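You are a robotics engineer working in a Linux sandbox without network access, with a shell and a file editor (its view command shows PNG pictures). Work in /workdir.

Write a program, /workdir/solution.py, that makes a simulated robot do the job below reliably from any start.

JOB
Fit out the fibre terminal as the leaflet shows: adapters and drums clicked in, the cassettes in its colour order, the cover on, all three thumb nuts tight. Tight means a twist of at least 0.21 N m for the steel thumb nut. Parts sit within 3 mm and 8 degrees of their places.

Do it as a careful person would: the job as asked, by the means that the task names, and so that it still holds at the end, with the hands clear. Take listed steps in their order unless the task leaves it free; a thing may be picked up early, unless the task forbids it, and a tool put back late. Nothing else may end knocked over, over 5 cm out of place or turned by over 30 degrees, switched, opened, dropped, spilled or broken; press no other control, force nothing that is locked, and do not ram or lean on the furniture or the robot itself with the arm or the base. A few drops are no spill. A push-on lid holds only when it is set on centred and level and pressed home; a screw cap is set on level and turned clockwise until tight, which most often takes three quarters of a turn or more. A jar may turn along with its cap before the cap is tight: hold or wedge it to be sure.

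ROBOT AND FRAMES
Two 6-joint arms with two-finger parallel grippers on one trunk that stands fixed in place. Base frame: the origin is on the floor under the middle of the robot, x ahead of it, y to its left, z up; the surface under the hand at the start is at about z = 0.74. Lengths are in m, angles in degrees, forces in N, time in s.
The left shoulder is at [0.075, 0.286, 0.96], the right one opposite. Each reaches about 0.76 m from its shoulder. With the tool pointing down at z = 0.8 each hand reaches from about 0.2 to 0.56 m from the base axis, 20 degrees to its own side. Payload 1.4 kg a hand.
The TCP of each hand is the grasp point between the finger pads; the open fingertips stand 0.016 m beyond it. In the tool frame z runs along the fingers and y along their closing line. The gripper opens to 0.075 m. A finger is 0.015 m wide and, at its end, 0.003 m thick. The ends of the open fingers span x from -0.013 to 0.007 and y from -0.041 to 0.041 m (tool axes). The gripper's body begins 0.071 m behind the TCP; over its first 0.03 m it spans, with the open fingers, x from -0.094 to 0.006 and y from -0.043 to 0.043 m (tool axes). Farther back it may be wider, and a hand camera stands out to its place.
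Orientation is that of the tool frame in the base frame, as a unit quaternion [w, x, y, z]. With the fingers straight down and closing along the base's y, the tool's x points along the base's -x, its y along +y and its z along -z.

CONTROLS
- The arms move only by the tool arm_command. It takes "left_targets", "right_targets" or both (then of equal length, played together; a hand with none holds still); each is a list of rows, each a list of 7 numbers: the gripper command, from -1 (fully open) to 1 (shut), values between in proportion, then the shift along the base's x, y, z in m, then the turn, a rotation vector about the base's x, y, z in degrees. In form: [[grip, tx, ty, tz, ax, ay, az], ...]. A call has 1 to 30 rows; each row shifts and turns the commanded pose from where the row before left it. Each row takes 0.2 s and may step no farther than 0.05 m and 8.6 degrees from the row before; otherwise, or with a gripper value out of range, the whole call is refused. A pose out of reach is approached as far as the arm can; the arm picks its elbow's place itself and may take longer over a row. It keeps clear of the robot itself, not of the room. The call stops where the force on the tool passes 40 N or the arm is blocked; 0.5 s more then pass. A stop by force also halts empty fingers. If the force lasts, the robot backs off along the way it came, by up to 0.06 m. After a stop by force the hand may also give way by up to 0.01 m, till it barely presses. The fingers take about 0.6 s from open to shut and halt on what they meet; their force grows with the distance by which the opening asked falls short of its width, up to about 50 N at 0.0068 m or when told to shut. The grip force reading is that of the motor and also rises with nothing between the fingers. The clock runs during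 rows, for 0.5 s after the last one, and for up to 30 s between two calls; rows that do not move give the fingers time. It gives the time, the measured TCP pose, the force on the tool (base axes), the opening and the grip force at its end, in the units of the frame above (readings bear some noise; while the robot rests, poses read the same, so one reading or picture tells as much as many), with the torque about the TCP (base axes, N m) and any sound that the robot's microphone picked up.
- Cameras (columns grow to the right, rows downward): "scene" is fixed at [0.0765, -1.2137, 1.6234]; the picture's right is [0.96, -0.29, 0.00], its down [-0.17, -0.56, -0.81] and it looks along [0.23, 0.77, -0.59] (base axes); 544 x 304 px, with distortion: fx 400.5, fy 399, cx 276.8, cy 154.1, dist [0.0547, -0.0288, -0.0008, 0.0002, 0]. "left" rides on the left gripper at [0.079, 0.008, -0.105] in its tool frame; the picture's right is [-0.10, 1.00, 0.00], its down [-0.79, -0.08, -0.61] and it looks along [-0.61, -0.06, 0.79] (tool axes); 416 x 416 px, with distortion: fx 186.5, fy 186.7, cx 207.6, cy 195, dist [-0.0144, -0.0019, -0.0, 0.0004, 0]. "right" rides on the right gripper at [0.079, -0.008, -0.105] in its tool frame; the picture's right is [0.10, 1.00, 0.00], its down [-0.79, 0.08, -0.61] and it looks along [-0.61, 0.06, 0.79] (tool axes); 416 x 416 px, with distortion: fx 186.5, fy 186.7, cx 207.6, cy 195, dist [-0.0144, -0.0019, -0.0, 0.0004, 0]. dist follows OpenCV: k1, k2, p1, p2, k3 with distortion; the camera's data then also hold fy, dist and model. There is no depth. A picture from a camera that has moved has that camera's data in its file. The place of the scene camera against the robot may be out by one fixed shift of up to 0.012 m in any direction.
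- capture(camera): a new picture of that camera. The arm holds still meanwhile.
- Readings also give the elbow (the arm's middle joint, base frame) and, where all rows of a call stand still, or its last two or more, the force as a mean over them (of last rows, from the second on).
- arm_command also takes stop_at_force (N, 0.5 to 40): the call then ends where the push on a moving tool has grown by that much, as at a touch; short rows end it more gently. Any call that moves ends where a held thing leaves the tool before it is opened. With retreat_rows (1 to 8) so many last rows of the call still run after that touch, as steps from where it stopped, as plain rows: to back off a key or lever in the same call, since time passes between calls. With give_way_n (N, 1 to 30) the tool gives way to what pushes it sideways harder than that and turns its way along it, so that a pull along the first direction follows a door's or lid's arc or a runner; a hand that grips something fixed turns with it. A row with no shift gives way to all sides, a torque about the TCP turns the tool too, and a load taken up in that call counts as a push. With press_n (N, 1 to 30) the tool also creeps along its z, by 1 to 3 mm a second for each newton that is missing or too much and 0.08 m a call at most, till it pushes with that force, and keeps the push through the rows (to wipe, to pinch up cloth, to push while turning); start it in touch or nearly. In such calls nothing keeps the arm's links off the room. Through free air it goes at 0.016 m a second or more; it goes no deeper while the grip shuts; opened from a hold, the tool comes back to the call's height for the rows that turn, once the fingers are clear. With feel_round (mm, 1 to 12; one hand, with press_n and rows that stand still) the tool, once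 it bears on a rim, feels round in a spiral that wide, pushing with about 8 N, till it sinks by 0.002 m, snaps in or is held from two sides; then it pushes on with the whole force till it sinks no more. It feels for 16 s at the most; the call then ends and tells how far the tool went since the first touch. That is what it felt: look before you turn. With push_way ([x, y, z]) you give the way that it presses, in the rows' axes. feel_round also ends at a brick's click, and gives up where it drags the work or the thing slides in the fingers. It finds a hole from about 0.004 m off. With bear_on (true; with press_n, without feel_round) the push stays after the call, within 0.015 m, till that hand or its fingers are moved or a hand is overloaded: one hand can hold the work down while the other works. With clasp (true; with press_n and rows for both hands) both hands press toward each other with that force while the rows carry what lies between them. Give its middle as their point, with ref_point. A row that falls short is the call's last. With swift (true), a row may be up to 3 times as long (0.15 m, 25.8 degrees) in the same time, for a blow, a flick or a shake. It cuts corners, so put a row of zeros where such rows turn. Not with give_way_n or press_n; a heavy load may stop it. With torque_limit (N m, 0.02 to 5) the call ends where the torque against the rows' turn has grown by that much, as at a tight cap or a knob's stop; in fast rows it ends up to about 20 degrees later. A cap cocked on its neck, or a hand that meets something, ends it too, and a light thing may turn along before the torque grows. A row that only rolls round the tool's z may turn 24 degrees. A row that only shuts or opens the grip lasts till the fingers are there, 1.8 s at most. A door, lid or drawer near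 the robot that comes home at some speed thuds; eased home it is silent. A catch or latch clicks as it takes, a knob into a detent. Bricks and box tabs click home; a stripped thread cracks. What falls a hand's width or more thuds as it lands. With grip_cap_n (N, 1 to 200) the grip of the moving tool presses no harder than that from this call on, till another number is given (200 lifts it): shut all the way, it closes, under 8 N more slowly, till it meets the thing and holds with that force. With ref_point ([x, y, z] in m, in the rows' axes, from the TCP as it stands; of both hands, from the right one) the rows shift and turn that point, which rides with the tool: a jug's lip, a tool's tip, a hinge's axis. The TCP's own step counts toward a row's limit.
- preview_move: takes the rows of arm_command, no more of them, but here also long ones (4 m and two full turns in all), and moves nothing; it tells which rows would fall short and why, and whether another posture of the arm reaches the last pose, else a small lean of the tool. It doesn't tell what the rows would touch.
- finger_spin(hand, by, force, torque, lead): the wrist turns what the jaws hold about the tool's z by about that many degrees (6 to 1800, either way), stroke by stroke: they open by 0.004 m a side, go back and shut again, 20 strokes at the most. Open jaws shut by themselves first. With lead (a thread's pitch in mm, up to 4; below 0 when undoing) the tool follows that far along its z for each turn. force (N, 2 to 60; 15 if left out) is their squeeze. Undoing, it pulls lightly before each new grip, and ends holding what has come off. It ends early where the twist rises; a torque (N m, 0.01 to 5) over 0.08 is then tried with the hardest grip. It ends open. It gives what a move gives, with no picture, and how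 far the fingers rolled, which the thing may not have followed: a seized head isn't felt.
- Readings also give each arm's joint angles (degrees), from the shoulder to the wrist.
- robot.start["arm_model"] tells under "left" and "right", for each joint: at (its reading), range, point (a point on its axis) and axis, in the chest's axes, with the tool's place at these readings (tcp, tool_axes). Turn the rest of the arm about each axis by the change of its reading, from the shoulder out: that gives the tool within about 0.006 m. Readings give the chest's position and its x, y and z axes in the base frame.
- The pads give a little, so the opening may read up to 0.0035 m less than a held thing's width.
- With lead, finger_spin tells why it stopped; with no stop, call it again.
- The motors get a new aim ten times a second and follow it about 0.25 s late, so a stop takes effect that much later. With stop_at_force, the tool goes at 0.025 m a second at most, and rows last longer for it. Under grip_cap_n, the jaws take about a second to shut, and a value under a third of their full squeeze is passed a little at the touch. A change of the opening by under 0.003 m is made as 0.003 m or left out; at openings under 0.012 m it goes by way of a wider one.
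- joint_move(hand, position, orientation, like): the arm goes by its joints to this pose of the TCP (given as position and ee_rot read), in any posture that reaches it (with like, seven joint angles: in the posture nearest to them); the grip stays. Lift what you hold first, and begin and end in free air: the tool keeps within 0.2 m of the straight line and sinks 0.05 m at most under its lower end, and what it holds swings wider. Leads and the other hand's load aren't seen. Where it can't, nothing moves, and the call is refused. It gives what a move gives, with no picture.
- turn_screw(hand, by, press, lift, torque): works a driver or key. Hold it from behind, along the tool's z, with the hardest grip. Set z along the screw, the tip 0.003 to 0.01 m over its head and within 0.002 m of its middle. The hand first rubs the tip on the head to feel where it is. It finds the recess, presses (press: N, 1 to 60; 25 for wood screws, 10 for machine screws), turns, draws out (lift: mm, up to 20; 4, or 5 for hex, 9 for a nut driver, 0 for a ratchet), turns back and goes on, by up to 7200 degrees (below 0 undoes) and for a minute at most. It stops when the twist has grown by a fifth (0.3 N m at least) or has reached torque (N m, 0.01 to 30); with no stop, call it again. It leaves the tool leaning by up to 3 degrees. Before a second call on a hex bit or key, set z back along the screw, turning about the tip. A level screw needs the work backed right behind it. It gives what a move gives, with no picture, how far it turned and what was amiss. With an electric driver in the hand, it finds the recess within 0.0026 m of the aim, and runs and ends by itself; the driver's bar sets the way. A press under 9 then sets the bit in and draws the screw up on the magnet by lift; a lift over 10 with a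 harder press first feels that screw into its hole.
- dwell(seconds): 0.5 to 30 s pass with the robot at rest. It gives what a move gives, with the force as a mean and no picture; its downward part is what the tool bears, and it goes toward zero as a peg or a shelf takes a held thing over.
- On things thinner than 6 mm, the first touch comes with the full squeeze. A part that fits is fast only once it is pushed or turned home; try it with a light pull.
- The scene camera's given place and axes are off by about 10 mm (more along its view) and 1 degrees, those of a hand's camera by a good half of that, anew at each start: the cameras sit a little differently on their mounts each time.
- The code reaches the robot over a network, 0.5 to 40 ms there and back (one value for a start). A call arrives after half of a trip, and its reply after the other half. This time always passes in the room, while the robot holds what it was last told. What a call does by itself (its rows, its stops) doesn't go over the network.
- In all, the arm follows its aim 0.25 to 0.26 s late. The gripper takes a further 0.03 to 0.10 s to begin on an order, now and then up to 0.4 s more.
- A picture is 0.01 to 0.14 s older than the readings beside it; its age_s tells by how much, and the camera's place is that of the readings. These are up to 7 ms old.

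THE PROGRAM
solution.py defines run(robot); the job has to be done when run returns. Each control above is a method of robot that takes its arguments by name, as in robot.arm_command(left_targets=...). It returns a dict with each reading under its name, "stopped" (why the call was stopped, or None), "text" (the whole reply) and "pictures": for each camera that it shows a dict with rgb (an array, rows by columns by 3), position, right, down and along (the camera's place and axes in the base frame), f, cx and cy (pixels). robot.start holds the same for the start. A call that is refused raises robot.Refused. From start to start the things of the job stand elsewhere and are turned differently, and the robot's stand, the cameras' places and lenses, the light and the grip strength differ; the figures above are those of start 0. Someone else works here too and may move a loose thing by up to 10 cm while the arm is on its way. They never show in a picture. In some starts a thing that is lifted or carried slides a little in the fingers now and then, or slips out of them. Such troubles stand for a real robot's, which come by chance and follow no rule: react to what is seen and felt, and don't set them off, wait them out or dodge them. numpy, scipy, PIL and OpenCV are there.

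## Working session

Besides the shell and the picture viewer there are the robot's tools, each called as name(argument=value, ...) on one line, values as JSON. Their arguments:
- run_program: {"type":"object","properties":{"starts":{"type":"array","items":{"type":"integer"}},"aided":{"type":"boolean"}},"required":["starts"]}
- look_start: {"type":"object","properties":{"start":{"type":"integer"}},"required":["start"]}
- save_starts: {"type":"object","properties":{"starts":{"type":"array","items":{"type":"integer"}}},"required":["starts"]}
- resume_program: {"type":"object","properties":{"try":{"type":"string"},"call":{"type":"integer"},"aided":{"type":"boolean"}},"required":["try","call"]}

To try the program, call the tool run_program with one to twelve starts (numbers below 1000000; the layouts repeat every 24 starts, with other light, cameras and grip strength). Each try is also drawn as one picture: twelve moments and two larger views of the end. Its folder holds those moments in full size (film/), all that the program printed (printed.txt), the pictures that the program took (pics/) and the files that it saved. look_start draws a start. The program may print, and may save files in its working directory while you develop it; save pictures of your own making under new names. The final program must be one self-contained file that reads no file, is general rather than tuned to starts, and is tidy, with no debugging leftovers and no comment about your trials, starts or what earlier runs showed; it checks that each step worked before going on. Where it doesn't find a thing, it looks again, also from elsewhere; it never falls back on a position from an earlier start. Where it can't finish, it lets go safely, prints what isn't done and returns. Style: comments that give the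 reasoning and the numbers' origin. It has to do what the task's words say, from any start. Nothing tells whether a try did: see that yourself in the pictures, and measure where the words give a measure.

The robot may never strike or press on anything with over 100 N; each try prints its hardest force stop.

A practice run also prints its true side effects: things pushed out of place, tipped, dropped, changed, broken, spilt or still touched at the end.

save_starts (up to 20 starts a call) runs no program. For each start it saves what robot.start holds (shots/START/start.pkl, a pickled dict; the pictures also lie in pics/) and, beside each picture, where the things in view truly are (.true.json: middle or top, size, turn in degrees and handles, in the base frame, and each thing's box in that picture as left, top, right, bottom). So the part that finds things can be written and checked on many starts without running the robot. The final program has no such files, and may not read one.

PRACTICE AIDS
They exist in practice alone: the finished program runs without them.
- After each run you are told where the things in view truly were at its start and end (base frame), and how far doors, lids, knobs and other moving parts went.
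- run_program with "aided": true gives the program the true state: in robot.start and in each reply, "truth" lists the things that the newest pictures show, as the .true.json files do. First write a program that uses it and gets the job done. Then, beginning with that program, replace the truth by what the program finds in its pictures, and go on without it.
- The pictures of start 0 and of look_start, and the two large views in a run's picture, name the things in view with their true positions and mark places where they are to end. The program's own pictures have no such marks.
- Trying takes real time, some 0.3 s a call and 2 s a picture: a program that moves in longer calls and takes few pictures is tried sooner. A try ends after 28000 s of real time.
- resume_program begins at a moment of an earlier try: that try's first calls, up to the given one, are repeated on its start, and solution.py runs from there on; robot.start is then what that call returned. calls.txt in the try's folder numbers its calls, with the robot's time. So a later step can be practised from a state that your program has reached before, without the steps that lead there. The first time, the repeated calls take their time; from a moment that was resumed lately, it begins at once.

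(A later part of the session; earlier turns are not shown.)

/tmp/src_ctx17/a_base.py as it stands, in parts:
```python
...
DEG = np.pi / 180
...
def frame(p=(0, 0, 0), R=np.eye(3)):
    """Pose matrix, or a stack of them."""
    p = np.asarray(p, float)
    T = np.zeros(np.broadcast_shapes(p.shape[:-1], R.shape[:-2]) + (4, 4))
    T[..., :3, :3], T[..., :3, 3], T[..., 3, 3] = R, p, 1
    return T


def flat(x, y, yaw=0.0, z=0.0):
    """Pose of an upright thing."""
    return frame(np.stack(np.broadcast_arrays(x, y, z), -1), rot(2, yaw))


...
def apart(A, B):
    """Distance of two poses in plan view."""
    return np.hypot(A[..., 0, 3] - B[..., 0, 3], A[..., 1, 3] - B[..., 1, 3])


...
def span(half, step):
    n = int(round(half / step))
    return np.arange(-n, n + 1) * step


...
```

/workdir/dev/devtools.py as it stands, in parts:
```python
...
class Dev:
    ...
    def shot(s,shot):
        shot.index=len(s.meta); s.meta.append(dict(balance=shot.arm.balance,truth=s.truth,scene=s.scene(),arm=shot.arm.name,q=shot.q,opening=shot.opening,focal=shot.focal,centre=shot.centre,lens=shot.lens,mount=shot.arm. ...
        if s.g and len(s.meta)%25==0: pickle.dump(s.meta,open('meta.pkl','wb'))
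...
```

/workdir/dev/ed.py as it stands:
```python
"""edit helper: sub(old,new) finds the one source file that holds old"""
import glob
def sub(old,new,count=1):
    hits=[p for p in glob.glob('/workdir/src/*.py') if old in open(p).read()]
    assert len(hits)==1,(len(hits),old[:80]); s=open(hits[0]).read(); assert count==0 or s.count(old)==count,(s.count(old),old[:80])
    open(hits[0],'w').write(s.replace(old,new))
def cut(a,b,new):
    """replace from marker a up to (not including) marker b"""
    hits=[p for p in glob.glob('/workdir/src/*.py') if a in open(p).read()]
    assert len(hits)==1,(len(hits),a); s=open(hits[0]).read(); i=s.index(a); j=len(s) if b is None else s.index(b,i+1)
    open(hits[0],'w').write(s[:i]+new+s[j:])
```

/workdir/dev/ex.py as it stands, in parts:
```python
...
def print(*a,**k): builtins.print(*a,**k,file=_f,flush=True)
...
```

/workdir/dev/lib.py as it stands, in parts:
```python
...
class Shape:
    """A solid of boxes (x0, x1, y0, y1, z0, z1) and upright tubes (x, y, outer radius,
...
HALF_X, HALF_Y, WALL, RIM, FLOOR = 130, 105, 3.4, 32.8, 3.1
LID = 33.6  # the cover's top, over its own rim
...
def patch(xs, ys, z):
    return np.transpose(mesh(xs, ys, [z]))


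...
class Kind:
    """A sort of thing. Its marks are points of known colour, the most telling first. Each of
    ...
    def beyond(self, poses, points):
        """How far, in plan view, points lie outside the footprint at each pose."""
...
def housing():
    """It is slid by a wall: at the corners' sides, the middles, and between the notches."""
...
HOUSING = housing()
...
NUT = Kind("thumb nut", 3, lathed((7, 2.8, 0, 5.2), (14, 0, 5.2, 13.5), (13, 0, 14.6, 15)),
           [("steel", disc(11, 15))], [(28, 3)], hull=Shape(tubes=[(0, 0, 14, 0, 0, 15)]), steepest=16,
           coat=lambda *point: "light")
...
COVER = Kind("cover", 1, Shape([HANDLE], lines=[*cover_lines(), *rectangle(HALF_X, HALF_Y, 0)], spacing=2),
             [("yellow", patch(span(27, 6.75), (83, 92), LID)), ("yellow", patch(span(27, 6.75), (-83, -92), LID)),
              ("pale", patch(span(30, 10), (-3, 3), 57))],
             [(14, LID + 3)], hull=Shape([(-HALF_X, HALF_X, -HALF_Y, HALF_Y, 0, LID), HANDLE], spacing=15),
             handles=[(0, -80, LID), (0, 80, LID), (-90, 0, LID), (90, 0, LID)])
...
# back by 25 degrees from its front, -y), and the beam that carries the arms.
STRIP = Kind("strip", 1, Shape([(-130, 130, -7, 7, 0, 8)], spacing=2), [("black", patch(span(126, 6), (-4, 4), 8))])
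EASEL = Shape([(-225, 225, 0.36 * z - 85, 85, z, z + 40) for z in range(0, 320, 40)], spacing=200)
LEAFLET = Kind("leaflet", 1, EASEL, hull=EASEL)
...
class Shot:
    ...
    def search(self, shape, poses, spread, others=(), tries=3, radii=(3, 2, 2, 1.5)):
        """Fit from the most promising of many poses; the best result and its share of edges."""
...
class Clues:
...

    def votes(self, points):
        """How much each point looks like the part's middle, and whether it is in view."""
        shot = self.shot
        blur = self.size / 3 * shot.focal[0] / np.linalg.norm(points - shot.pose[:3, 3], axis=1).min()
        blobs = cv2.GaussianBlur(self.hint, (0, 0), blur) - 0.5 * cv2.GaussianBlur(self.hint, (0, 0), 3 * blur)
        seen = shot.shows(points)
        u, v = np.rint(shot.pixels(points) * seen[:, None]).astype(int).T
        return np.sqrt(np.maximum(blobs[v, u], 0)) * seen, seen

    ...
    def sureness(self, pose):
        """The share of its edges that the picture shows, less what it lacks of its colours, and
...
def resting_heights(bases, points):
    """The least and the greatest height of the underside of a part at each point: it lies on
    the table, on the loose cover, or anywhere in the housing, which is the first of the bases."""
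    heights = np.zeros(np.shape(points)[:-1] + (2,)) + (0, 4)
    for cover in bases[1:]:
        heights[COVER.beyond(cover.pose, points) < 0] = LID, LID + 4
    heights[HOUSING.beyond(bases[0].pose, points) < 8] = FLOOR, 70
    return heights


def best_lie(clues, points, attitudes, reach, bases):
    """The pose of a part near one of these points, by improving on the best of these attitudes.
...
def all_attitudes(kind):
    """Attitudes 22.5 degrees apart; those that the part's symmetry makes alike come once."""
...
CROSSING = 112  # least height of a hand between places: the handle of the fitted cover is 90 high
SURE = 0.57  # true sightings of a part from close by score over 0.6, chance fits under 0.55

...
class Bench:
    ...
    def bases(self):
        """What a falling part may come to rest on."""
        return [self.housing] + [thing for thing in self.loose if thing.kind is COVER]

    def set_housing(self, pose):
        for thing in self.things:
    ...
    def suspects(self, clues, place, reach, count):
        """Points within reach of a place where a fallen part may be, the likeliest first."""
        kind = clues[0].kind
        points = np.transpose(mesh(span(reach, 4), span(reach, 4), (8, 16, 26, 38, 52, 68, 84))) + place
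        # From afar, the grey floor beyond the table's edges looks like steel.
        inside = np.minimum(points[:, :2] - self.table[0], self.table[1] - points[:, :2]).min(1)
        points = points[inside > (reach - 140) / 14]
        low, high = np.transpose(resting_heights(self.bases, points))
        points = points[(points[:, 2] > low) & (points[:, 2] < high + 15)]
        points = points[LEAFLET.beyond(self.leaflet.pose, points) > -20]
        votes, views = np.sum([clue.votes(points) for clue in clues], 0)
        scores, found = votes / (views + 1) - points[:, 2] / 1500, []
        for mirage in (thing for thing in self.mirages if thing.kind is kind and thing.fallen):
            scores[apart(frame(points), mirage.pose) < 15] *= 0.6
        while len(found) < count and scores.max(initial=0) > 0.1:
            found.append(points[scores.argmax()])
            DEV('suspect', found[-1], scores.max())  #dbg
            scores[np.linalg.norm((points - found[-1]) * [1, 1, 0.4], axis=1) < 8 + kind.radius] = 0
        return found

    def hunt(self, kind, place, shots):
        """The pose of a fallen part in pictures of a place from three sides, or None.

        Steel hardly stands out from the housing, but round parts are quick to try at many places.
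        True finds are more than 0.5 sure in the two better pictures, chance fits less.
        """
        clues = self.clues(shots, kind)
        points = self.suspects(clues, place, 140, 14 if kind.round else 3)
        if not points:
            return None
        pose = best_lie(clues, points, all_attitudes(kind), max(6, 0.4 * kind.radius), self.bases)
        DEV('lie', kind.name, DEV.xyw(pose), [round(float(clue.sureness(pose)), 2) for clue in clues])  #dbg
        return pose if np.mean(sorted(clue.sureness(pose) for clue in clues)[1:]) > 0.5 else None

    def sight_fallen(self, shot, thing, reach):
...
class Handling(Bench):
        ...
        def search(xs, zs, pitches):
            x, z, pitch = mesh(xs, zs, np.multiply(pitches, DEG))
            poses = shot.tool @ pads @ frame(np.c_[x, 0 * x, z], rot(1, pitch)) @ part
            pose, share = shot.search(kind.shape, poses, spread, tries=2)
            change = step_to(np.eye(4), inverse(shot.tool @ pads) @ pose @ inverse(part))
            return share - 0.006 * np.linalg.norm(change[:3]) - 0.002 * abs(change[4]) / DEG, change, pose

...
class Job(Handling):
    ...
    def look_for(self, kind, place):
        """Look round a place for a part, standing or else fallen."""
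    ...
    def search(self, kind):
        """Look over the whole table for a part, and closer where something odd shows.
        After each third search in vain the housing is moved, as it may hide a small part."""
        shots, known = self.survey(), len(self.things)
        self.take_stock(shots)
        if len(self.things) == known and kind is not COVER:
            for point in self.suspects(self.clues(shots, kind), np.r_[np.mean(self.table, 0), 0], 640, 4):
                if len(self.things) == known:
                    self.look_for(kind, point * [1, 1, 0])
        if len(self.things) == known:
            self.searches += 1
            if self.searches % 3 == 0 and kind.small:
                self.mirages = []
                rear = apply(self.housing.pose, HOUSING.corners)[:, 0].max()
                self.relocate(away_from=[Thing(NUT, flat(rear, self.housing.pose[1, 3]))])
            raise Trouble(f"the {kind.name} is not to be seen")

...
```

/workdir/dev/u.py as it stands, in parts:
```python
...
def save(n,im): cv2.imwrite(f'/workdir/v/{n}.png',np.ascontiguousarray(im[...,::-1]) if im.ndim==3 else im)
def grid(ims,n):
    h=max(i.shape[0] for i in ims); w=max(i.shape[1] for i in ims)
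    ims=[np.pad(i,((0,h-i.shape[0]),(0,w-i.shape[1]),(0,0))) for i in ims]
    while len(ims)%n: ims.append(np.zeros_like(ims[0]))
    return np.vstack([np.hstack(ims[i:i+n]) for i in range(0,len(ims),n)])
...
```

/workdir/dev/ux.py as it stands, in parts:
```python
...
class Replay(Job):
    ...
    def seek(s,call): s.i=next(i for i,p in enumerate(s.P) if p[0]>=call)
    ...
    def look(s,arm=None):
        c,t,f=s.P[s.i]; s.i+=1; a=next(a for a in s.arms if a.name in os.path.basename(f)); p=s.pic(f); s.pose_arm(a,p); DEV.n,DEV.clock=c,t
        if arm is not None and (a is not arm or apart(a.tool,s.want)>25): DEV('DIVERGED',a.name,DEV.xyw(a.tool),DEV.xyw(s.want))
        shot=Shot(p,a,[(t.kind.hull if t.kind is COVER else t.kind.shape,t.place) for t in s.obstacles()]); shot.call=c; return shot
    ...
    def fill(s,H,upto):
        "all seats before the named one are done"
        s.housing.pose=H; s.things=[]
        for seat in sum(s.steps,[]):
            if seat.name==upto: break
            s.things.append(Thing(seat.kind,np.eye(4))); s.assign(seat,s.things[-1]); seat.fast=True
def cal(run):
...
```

```bash
cd /workdir/runs; for f in 0{29,30,31,32}_*/log.txt; do grep -q "TROUBLE.*thumb nut has left" $f && { echo "== $f"; grep -B9 "TROUBLE.*thumb nut has left" $f | cut -c1-210; }; done; echo; cat 0{29,30,31,32}_*/log.txt | grep "grip thumb nut" | python -c "
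import sys,re,numpy as np
R=[]
for l in sys.stdin:
    v=[list(map(float,m.split())) for m in re.findall(r'\[([-\d. e]+)\]',l)]; o=float(re.search(r'nut ([\d.]+)',l).group(1)); R.append([o]+v[0]+v[1])
R=np.array(R); print(len(R)); np.set_printoptions(precision=1,suppress=True,linewidth=150); print(np.percentile(R,[1,5,25,50,75,95,99],axis=0))"
```

```text
== 030_start378/log.txt
[1402s c1000 p185] push 12 [-0.5  0.  -0.3] [ 1.   1.  12.2] 
[1406s c1005 p186] housing [ 0.   0.6  0.3  0.  -0.1 -0.1] 0.91
[1406s c1005 p186] INSPECT grommet 3 [ 0.  -0.2 -0.6  0.5  1.1 -0.3] 1.0
[1406s c1005 p186] PLAN stage thumb nut right 8 [ 303 -226    0    0    0] -> [ 293 -450   15    0    0] 3.07
[1412s c1008 p187] refind thumb nut [-1.4 -2.2  0.   0.   0.   0. ] 0.86
[1412s c1008 p187] housing [ 2.3 -0.8 -0.7 -0.1 -0.2 -0.3] 0.94
[1415s c1012 p188] refind thumb nut [0.  0.2 0.  0.  0.  0. ] 0.87
[1422s c1019 p188] took thumb nut error -0.01 26.2 [ 1.9  0.   0.5  0.  -0.3  0. ]
[1423s c1020 p188] lifted thumb nut 34.62
[1424s c1022 p189] TROUBLE the thumb nut has left the fingers
--
[1909s c1271 p232] grip thumb nut 26.5 [ 1.2  0.2 -1.6 -0.   1.  -0. ] 0.96 0.96 => [ 0.4  0.1  0.  -0.   0.1 -0. ]
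[1913s c1274 p233] grip thumb nut 26.5 [ 0.1  0.  -0.1 -0.  -0.2  0. ] 0.82 0.84 => [ 0.  0.  0. -0. -0.  0.]
[1919s c1280 p233] still moving [-0.2 -1.  -0. ]
[1920s c1282 p234] refind thumb nut [-0.7 -0.2  0.   0.   0.   0. ] 0.84
[1920s c1282 p234] PLAN fit left cover nut right 8 0.05 4.13
[1924s c1285 p235] refind thumb nut [ 1.1 -0.1  0.   0.   0.   0. ] 0.83
[1926s c1288 p236] refind thumb nut [-1.2  0.7  0.   0.   0.   0. ] 0.79
[1932s c1294 p236] took thumb nut error 0.16 26.2 [-0.4  0.  -0.4  0.  -0.3  0. ]
[1933s c1295 p236] lifted thumb nut 33.33
[1934s c1297 p237] TROUBLE the thumb nut has left the fingers
== 031_start363/log.txt
[129s c88 p27] stock thumb nut 0.94 0.93 [310 -17   0   0   0]
[129s c88 p27] stock thumb nut 0.33 0.53 [556 588   0   0   0]
[129s c88 p27] stock thumb nut 0.36 0.4 [ 650 -172    0    0    0]
[161s c92 p28] refind thumb nut [ 0.7 -0.4  0.   0.   0.   0. ] 0.86
[165s c96 p29] refind thumb nut [ 0.4 -0.7  0.   0.   0.   0. ] 0.89
[171s c103 p29] took thumb nut error -0.0 26.2 [-0.1  0.   0.3  0.  -0.2  0. ]
[172s c104 p29] lifted thumb nut 32.09
[173s c106 p30] grip thumb nut 26.2 [ 0.6 -0.3  1.2  0.   2.  -0. ] 0.96 0.97 => [ 1.  -0.1  0.8  0.   0.2 -0. ]
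[177s c107 p30] DROP thumb nut 537.07 -379.17 72.0
[180s c110 p30] TROUBLE the thumb nut has left the fingers
== 031_start380/log.txt
[240s c150 p40] rate 0.96
[240s c150 p40] lie grommet [ 383 -304   24    0    1] [0.97, 1.11, 1.11]
[240s c150 p40] RESULT grommet True 3 67
[261s c153 p41] refind thumb nut [-1.2 -2.   0.   0.   0.   0. ] 0.83
[264s c157 p42] refind thumb nut [0.2 0.2 0.  0.  0.  0. ] 0.89
[271s c164 p42] took thumb nut error -1.02 26.5 [-0.9  0.   0.2  0.  -0.1  0. ]
[272s c165 p42] lifted thumb nut 32.97
[273s c167 p43] grip thumb nut 26.5 [ 2.1 -0.1  0.3 -0.1  2.3  0. ] 0.98 0.98 => [ 1.9 -0.1  0.3 -0.   0.3  0. ]
[278s c168 p43] DROP thumb nut 498.26 -404.88 72.11
[281s c171 p43] TROUBLE the thumb nut has left the fingers

430
[[25.9 -3.9 -0.2 -4.  -0.1 -6.9 -0.1 -2.2 -0.1 -0.9  0.  -0.7  0. ]
 [26.1 -2.8 -0.2 -2.1 -0.1 -4.3  0.  -0.5 -0.1 -0.5  0.  -0.4  0. ]
 [26.2 -0.7 -0.1 -0.6  0.  -0.4  0.   0.   0.  -0.1  0.   0.   0. ]
 [26.4  0.1  0.   0.   0.   0.3  0.   0.   0.   0.   0.   0.  -0. ]
 [26.6  0.8  0.1  0.6  0.   1.7 -0.  -0.  -0.   0.1  0.   0.2  0. ]
 [26.8  2.9  0.2  2.   0.1  3.1  0.1  2.1  0.1  0.7 -0.   0.3  0. ]
 [27.   4.2  0.3  3.   0.1  6.4  0.1  3.5  0.2  1.3  0.   0.6  0. ]]
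```

```bash
cd /workdir/runs; for f in 0{29,30,32}_*/log.txt; do python - $f <<'E'
import sys,re,numpy as np
out=[]
for l in open(sys.argv[1]):
    if '] grip ' in l and '=>' in l:
        v=[list(map(float,m.split())) for m in re.findall(r'\[([-\d. e]+)\]',l)]
        if abs(v[1][2])>2.5 or abs(v[1][0])>4.5 or abs(v[1][4])>4: out.append(l.strip()[:150])
    if 'has left' in l and 'TROUBLE' in l: out.append(l.strip())
if out: print('==',sys.argv[1]); print('\n'.join(out[:14]))
E
done
```

```text
== 030_start362/log.txt
[1559s c1114 p200] grip grommet 14.1 [2.7 0.1 1.2 0.1 8.8 0.2] 0.77 0.75 => [ 0.6 -0.1  2.1  0.   8.4  0. ]
== 030_start364/log.txt
[271s c184 p44] grip green adapter 37.4 [ 8.2  0.8  1.  -0.1 -3.1  0.9] 0.54 0.6 => [ 6.4  0.4  1.7 -0.  -0.8  0. ]
== 030_start369/log.txt
[898s c635 p124] grip brown cassette 55.1 [-8.5  0.  -9.9  0.3 10.  -0. ] 0.36 0.76 => [ -4.8  -0.  -10.2   0.   10.   -0. ]
== 030_start370/log.txt
[729s c502 p99] grip green cassette 54.6 [ 0.2 -0.1 -6.4 -0.1  0.9  0.3] 0.41 0.65 => [-0.  -0.  -6.  -0.   0.9  0.1]
[884s c615 p119] TROUBLE the brown cassette has left the fingers
== 030_start374/log.txt
[199s c111 p31] grip blue adapter 36.9 [ 3.5 -0.2 -1.  -0.1 13.2 -0. ] 0.71 0.72 => [ 1.3  0.   1.2 -0.  12.7 -0. ]
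[269s c160 p36] grip blue adapter 36.9 [  1.   -0.1  -3.6   0.1 -19.1  -0.2] 0.68 0.75 => [  0.2   0.   -2.6   0.  -18.4  -0. ]
[500s c334 p65] grip blue adapter 36.9 [ 1.3 -0.1  1.3 -0.  11.6 -0.3] 0.75 0.75 => [ 0.6 -0.   2.  -0.  11.1 -0. ]
[504s c339 p66] grip blue adapter 36.9 [ -2.3   0.1  -0.3  -0.  -13.7   0.1] 0.85 0.87 => [ -0.9  -0.   -1.7  -0.  -13.2   0. ]
[1004s c707 p126] grip brown cassette 54.9 [ 0.6  0.1 -4.2 -0.   1.4 -0.5] 0.39 0.56 => [ 0.3  0.  -4.  -0.   1.4 -0.1]
[1748s c1218 p207] grip grommet 14.1 [ 0.6 -0.1  2.9  0.   3.9  0.1] 0.8 0.8 => [ 0.3 -0.1  3.   0.   3.7  0. ]
[2271s c1501 p255] grip thumb nut 26.1 [-0.2 -0.1 -3.3 -0.  -2.2 -0. ] 0.65 0.97 => [-0.3 -0.  -3.2 -0.  -2.1 -0. ]
== 030_start378/log.txt
[1173s c807 p151] grip drum 31.1 [ 3.3  0.1  5.5 -0.  -0.9  0. ] 0.43 0.71 => [ 0.8  0.1  6.4 -0.  -0.8  0. ]
[1424s c1022 p189] TROUBLE the thumb nut has left the fingers
[1503s c1078 p200] TROUBLE the cover has left the fingers
[1934s c1297 p237] TROUBLE the thumb nut has left the fingers
== 030_start379/log.txt
[808s c586 p117] grip brown cassette 55.0 [-12.1   0.   -8.5   0.1  11.3  -0. ] 0.64 0.79 => [-6.8 -0.1 -9.   0.  11.3 -0. ]
== 030_start383/log.txt
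[539s c357 p71] grip grommet 14.4 [ 7.1  0.1 -0.7  0.1  7.9 -0.3] 0.56 0.56 => [ 5.1 -0.   1.   0.   1.2 -0. ]
[957s c589 p116] grip grommet 28.2 [-0.9 -0.1  0.6 -0.2 11.   0.1] 0.89 0.88 => [-0.1 -0.1  0.5 -0.  10.4  0. ]
== 032_start384/log.txt
[1160s c861 p158] grip drum 31.2 [ 7.4 -0.1  6.8  0.  -0.4  0. ] 0.27 0.8 => [ 7.1 -0.   6.9  0.  -0.4  0. ]
== 032_start386/log.txt
[735s c533 p97] grip splitter 49.2 [ 5.6  0.  -0.6  0.1  0.4 -0.6] 0.87 0.87 => [ 5.1  0.  -0.4  0.   0.3 -0.1]
[1500s c1061 p185] grip grommet 14.4 [ 0.2  0.4  5.6  0.1 -1.6 -0.5] 0.78 0.77 => [ 1.6  0.2  3.8  0.  -0.2 -0. ]
[1504s c1064 p186] grip grommet 14.1 [ 4.9  0.2 -2.9  0.1  4.8 -0.3] 0.68 0.65 => [ 4.5  0.1 -2.6  0.   4.6 -0. ]
[1716s c1245 p216] grip cover 13.7 [ 2.9 -0.2 -5.4 -0.1 -0.  -0.3] 0.57 0.69 => [ 2.8 -0.1 -5.4 -0.1 -0.  -0.2]
== 032_start387/log.txt
[177s c104 p30] grip blue adapter 37.0 [-5.3  0.2  6.4 -0.  -1.2 -0.2] 0.85 0.84 => [-3.4  0.   4.1 -0.  -0.3 -0. ]
[219s c140 p37] grip green adapter 37.2 [-6.2  0.4  7.8  0.1  3.5 -1.4] 0.84 0.85 => [-5.8  0.2  7.4  0.   3.4 -0.1]
[433s c230 p58] grip green adapter 37.0 [-4.9  0.2  6.4  0.   2.1 -0.4] 0.85 0.86 => [-4.6  0.1  6.1  0.   2.  -0. ]
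[502s c278 p67] grip green adapter 37.0 [-7.3  0.2  6.5  0.1  1.6 -0.5] 0.87 0.88 => [-6.9  0.1  6.2  0.   1.5 -0. ]
[550s c321 p75] grip green adapter 37.6 [ -6.4   0.1   0.7  -0.2 -19.5   0.3] 0.63 0.71 => [ -6.1   0.    0.5  -0.  -18.9   0. ]
[586s c348 p80] grip green adapter 37.8 [-5.3  0.1 -3.4 -0.1  0.9  0.4] 0.48 0.6 => [-5.5  0.1 -2.7 -0.   0.2  0. ]
[1198s c681 p155] grip splitter 49.6 [1.9 0.1 3.8 0.1 5.9 0.3] 0.74 0.75 => [1.9 0.1 3.8 0.  5.9 0.1]
== 032_start388/log.txt
[412s c294 p64] grip green adapter 37.0 [ 6.  -0.4 -4.3 -0.4 -0.9  0.1] 0.9 0.72 => [ 4.5 -0.1 -3.3 -0.  -0.2  0. ]
== 032_start389/log.txt
[341s c263 p58] grip green adapter 37.1 [-7.5 -0.4  4.5 -0.1  0.1  0. ] 0.91 0.91 => [-5.7 -0.2  3.3 -0.   0.   0. ]
[384s c301 p65] grip splitter 49.0 [-5.  -0.4 -1.  -0.1 -0.2  0.6] 0.7 0.91 => [-4.7 -0.2 -1.  -0.  -0.2  0.1]
== 032_start390/log.txt
[426s c312 p65] grip green adapter 36.7 [13.6  0.   0.7  0.2 25.6 -0. ] 0.44 0.64 => [12.9  0.   1.   0.  24.9 -0. ]
[779s c586 p114] grip orange cassette 55.1 [-10.7  -0.   -5.9   0.2  25.9  -0. ] 0.68 0.8 => [-10.4  -0.   -6.    0.   25.8  -0. ]
== 032_start391/log.txt
[406s c295 p64] grip green adapter 36.6 [ 7.1  0.  -1.5  0.1  1.8 -1. ] 0.87 0.6 => [ 6.   0.1 -1.   0.   0.4 -0.1]
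[783s c550 p111] grip grommet 28.4 [-5.1 -0.   4.3  0.   3.1  0. ] 0.8 0.71 => [-3.3  0.   3.1  0.   0.5  0. ]
[788s c553 p112] grip grommet 28.4 [-0.   0.1  1.8 -0.1 24.5 -0. ] 0.73 0.88 => [-0.   0.1  1.8 -0.  23.2 -0. ]
[992s c710 p138] grip blue cassette 55.1 [ 6.7  0.2 -1.3 -0.  -0.5 -0.1] 0.65 0.65 => [ 6.2  0.1 -1.  -0.  -0.4 -0. ]
[1084s c772 p149] grip orange cassette 55.1 [ 5.9  0.2 -1.8 -0.  -0.2 -0.6] 0.52 0.61 => [ 5.4  0.1 -1.4 -0.  -0.1 -0.2]
[1852s c1315 p239] grip grommet 14.2 [-0.  -0.1  1.9 -0.1 10.4 -0.1] 0.43 0.42 => [-0.  -0.1  1.8 -0.   9.8 -0. ]
[2249s c1607 p287] grip thumb nut 26.7 [-2.5 -0.2  2.2  0.1 13.7 -0. ] 0.4 0.58 => [-2.3 -0.1  2.1  0.  12.8 -0. ]
== 032_start392/log.txt
[607s c478 p99] grip brown cassette 55.1 [ 5.2  0.  -0.5  0.4 -0.  -1. ] 0.79 0.8 => [ 4.8  0.  -0.4  0.  -0.  -0.3]
[1219s c883 p167] grip grommet 14.3 [ 5.6 -0.3  1.   0.  -6.3 -0.3] 0.5 0.51 => [ 4.8 -0.2  1.1  0.  -1.  -0. ]
[1253s c912 p172] grip grommet 13.9 [ 2.7  0.   4.   0.1 -2.5 -0.1] 0.82 0.83 => [ 3.5  0.   2.8  0.  -0.4 -0. ]
[1362s c996 p186] grip cover 13.6 [ 8.7 -0.1 -0.3 -0.2  0.3  0.1] 0.8 0.8 => [ 8.3 -0.  -0.1 -0.1  0.2  0.1]
== 032_start393/log.txt
[351s c263 p57] grip blue adapter 36.7 [-0.4 -0.2  4.1 -0.   3.3  0.1] 0.86 0.88 => [ 0.6 -0.1  3.1 -0.   0.7  0. ]
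[1861s c1252 p237] grip thumb nut 26.8 [ 7.6  0.1 -4.6 -0.  -6.2 -0. ] 0.71 0.7 => [ 5.2 -0.  -2.6 -0.  -0.8 -0. ]
== 032_start394/log.txt
[1274s c902 p163] grip drum 31.3 [-1.6  0.1  4.3  0.  -0.4  0. ] 0.87 0.87 => [-0.3  0.1  3.   0.  -0.1  0. ]
== 032_start395/log.txt
[631s c480 p92] grip orange cassette 54.9 [12.4 -0.  -3.4  0.4  7.9 -0.1] 0.77 0.88 => [12.   0.  -3.4  0.1  7.9 -0. ]
[1277s c929 p162] grip drum 31.8 [ 0.4 -0.2  3.9 -0.  -0.8  0. ] 0.84 0.84 => [ 1.3 -0.   2.9 -0.  -0.1  0. ]
```

```bash
cd /workdir/dev; export OMP_NUM_THREADS=1; cat > /tmp/e.py <<'E'
from ed import *
# --- resting heights with the cover on
sub('''    """The least and the greatest height of the underside of a part at each point: it lies on
    the table, on the loose cover, or anywhere in the housing, which is the first of the bases."""
    heights = np.zeros(np.shape(points)[:-1] + (2,)) + (0, 4)
    for cover in bases[1:]:
        heights[COVER.beyond(cover.pose, points) < 0] = LID, LID + 4
    heights[HOUSING.beyond(bases[0].pose, points) < 8] = FLOOR, 70
    return heights
''','''    """The least and the greatest height of the underside of a part at each point: it lies on
    the table, on the cover, or anywhere in the open housing, which is the first of the bases."""
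    heights = np.zeros(np.shape(points)[:-1] + (2,)) + (0, 4)
    housing, *covers = bases
    if not any(cover.seat for cover in covers):
        heights[HOUSING.beyond(housing.pose, points) < 8] = FLOOR, 70
    for cover in covers:
        heights[COVER.beyond(cover.pose, points) < 0] = np.add(cover.pose[2, 3] + LID, (0, 4))
    return heights
''')
sub('''[thing for thing in self.loose if thing.kind is COVER]

    def set_housing''','''[thing for thing in self.things if thing.kind is COVER and not thing.held]

    def set_housing''')
# --- the floor is no clue
sub('''    def votes(self, points):
''','''    def keep_to(self, low, high):
        """Leave out the hints of all lines of sight that pass by this oblong on the table."""
        shot, (v, u) = self.shot, np.indices(self.hint.shape)
        rays = np.dstack([(np.dstack([u, v]) - shot.centre) / shot.focal, np.ones_like(u)]) @ shot.pose[:3, :3].T
        feet = shot.pose[:2, 3] - rays[..., :2] * shot.pose[2, 3] / np.minimum(rays[..., 2:], -1e-3)
        self.hint *= ((feet > low) & (feet < high)).all(-1)

    def votes(self, points):
''')
sub('''        # From afar, the grey floor beyond the table's edges looks like steel.
        inside = np.minimum(points[:, :2] - self.table[0], self.table[1] - points[:, :2]).min(1)
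        points = points[inside > (reach - 140) / 14]
''','''        points = points[((points[:, :2] > self.table[0]) & (points[:, :2] < self.table[1])).all(1)]
        points = points[np.min([apart(frame(points), frame(arm.shoulder)) for arm in self.arms], 0) < FARTHEST]
''')
sub('''SURE = 0.57 ''','''FARTHEST = 800  # from a shoulder: the fingertips of a stretched arm get no farther over the table
SURE = 0.57 ''')
sub('''            for point in self.suspects(self.clues(shots, kind), np.r_[np.mean(self.table, 0), 0], 640, 4):
                if len(self.things) == known:
                    self.look_for(kind, point * [1, 1, 0])
''','''            clues = self.clues(shots, kind)
            for clue in clues:  # the grey floor looks like steel, and the table's edges are known to 15 mm
                clue.keep_to(np.add(self.table[0], 15), np.add(self.table[1], -15))
            for point in self.suspects(clues, np.r_[np.mean(self.table, 0), 0], 640, 4):
                if len(self.things) == known:
                    self.look_for(kind, point * [1, 1, 0])
''')
sub('''STRIP = Kind("strip", 1, Shape([(-130, 130, -7, 7, 0, 8)], spacing=2), [("black", patch(span(126, 6), (-4, 4), 8))])
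''','''STRIP = Kind("strip", 1, Shape([(-130, 130, -7, 7, 0, 8)], spacing=2), [("black", patch(span(126, 6), (-4, 4), 8))],
             coat=lambda x, y, z: "light" if abs(x) > 115 else "black")  # it has a screw at each end
''')
# --- second trial of the hunt
sub('''        if not points:
            return None
        pose = best_lie(clues, points, all_attitudes(kind), max(6, 0.4 * kind.radius), self.bases)
        DEV('lie', kind.name, DEV.xyw(pose), [round(float(clue.sureness(pose)), 2) for clue in clues])  #dbg
        return pose if np.mean(sorted(clue.sureness(pose) for clue in clues)[1:]) > 0.5 else None
''','''        # A chance fit may outdo the true one at first sight, so the likeliest point gets a second trial alone.
        for tried in (points, points[:1])[:len(points)]:
            pose = best_lie(clues, tried, all_attitudes(kind), max(6, 0.4 * kind.radius), self.bases)
            DEV('lie', kind.name, DEV.xyw(pose), [round(float(clue.sureness(pose)), 2) for clue in clues])  #dbg
            if np.mean(sorted(clue.sureness(pose) for clue in clues)[1:]) > 0.5:
                return pose
        return None
''')
E
PYTHONPATH=.:$PYTHONPATH python /tmp/e.py; ../build; grep -n "^def apart" -A4 ../src/a_base.py; cat > /tmp/t5.py <<'E'
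from ux import *
import sys,time,io
def go(run,H,real,starts):
  j=cal(run); print(run,'real',real,'table',np.ravel(j.table),'strip',DEV.xyw(j.strip.pose))
  for c in starts:
    j.fill(H,'right cover nut'); j.tumbled={NUT}; DEV.f=io.StringIO(); j.seek(c); shots=[j.look() for _ in range(12)]
    clues=j.clues(shots,NUT)
    for clue in clues: clue.keep_to(np.add(j.table[0],15),np.add(j.table[1],-15))
    j.suspects(clues, np.r_[np.mean(j.table, 0), 0], 640, 7); print(c,*[' '.join(l[26:].split()) for l in DEV.f.getvalue().splitlines() if 'susp' in l])
  return j,clues
go('034_start400',flat(479,97,-88*DEG),(440,-128),[1696])
j,clues=go('034_start407',flat(459,-53,-3*DEG),(578,-170),[1976,2078,2116,2188,1928])
save('a',grid([np.clip(c.shot.rgb[...,::-1]*.6+c.hint[...,None]*[0,0,200],0,255).astype(np.uint8) for c in clues],4))
E
PYTHONPATH=.:$PYTHONPATH python /tmp/t5.py
```

```text
113:def apart(A, B):
114-    """Distance of two poses in plan view."""
115-    return np.hypot(A[..., 0, 3] - B[..., 0, 3], A[..., 1, 3] - B[..., 1, 3])
116-
117-
034_start400 real (440, -128) table [ 264 -677  904  520] strip [333  76  87   0   0]
1696 [ 440. -126.5 16. ] 0.56 [ 456. -110.5 8. ] 0.28 [ 428. -106.5 8. ] 0.18 [548. -50.5 16. ] 0.17 [284. 485.5 8. ] 0.16 [432. -38.5 16. ] 0.15 [468. -38.5 16. ] 0.15
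034_start407 real (578, -170) table [ 363 -503 1003  691] strip [432 241  93   0   0]
1976 [ 779. -198. 16.] 0.23 [ 383. -474. 8.] 0.18 [419. -42. 68.] 0.15 [603. -22. 16.] 0.15 [411. -66. 68.] 0.15 [607. 34. 16.] 0.15 [ 415. -170. 16.] 0.14
2078 [ 587. -174. 8.] 0.32 [ 563. -174. 16.] 0.28 [ 603. -158. 8.] 0.15 [ 543. -162. 68.] 0.14 [ 575. -194. 16.] 0.13 [ 663. -470. 8.] 0.13 [ 679. -486. 8.] 0.12
2116 [ 571. -174. 16.] 0.26 [623. 10. 8.] 0.2 [ 835. -474. 8.] 0.19 [ 823. -454. 16.] 0.18 [ 587. -158. 8.] 0.17 [ 715. -438. 16.] 0.17 [607. 26. 16.] 0.17
2188 [ 579. -174. 16.] 0.31 [ 839. -454. 16.] 0.25 [ 815. -474. 16.] 0.2 [ 603. -166. 8.] 0.2 [ 843. -430. 16.] 0.2 [615. 30. 16.] 0.18 [ 555. -170. 16.] 0.18
1928 [ 843. -458. 16.] 0.3 [ 575. -170. 16.] 0.28 [ 827. -474. 16.] 0.25 [ 823. -446. 16.] 0.25 [ 843. -434. 16.] 0.22 [ 803. -462. 16.] 0.22 [ 595. -158. 8.] 0.21
```

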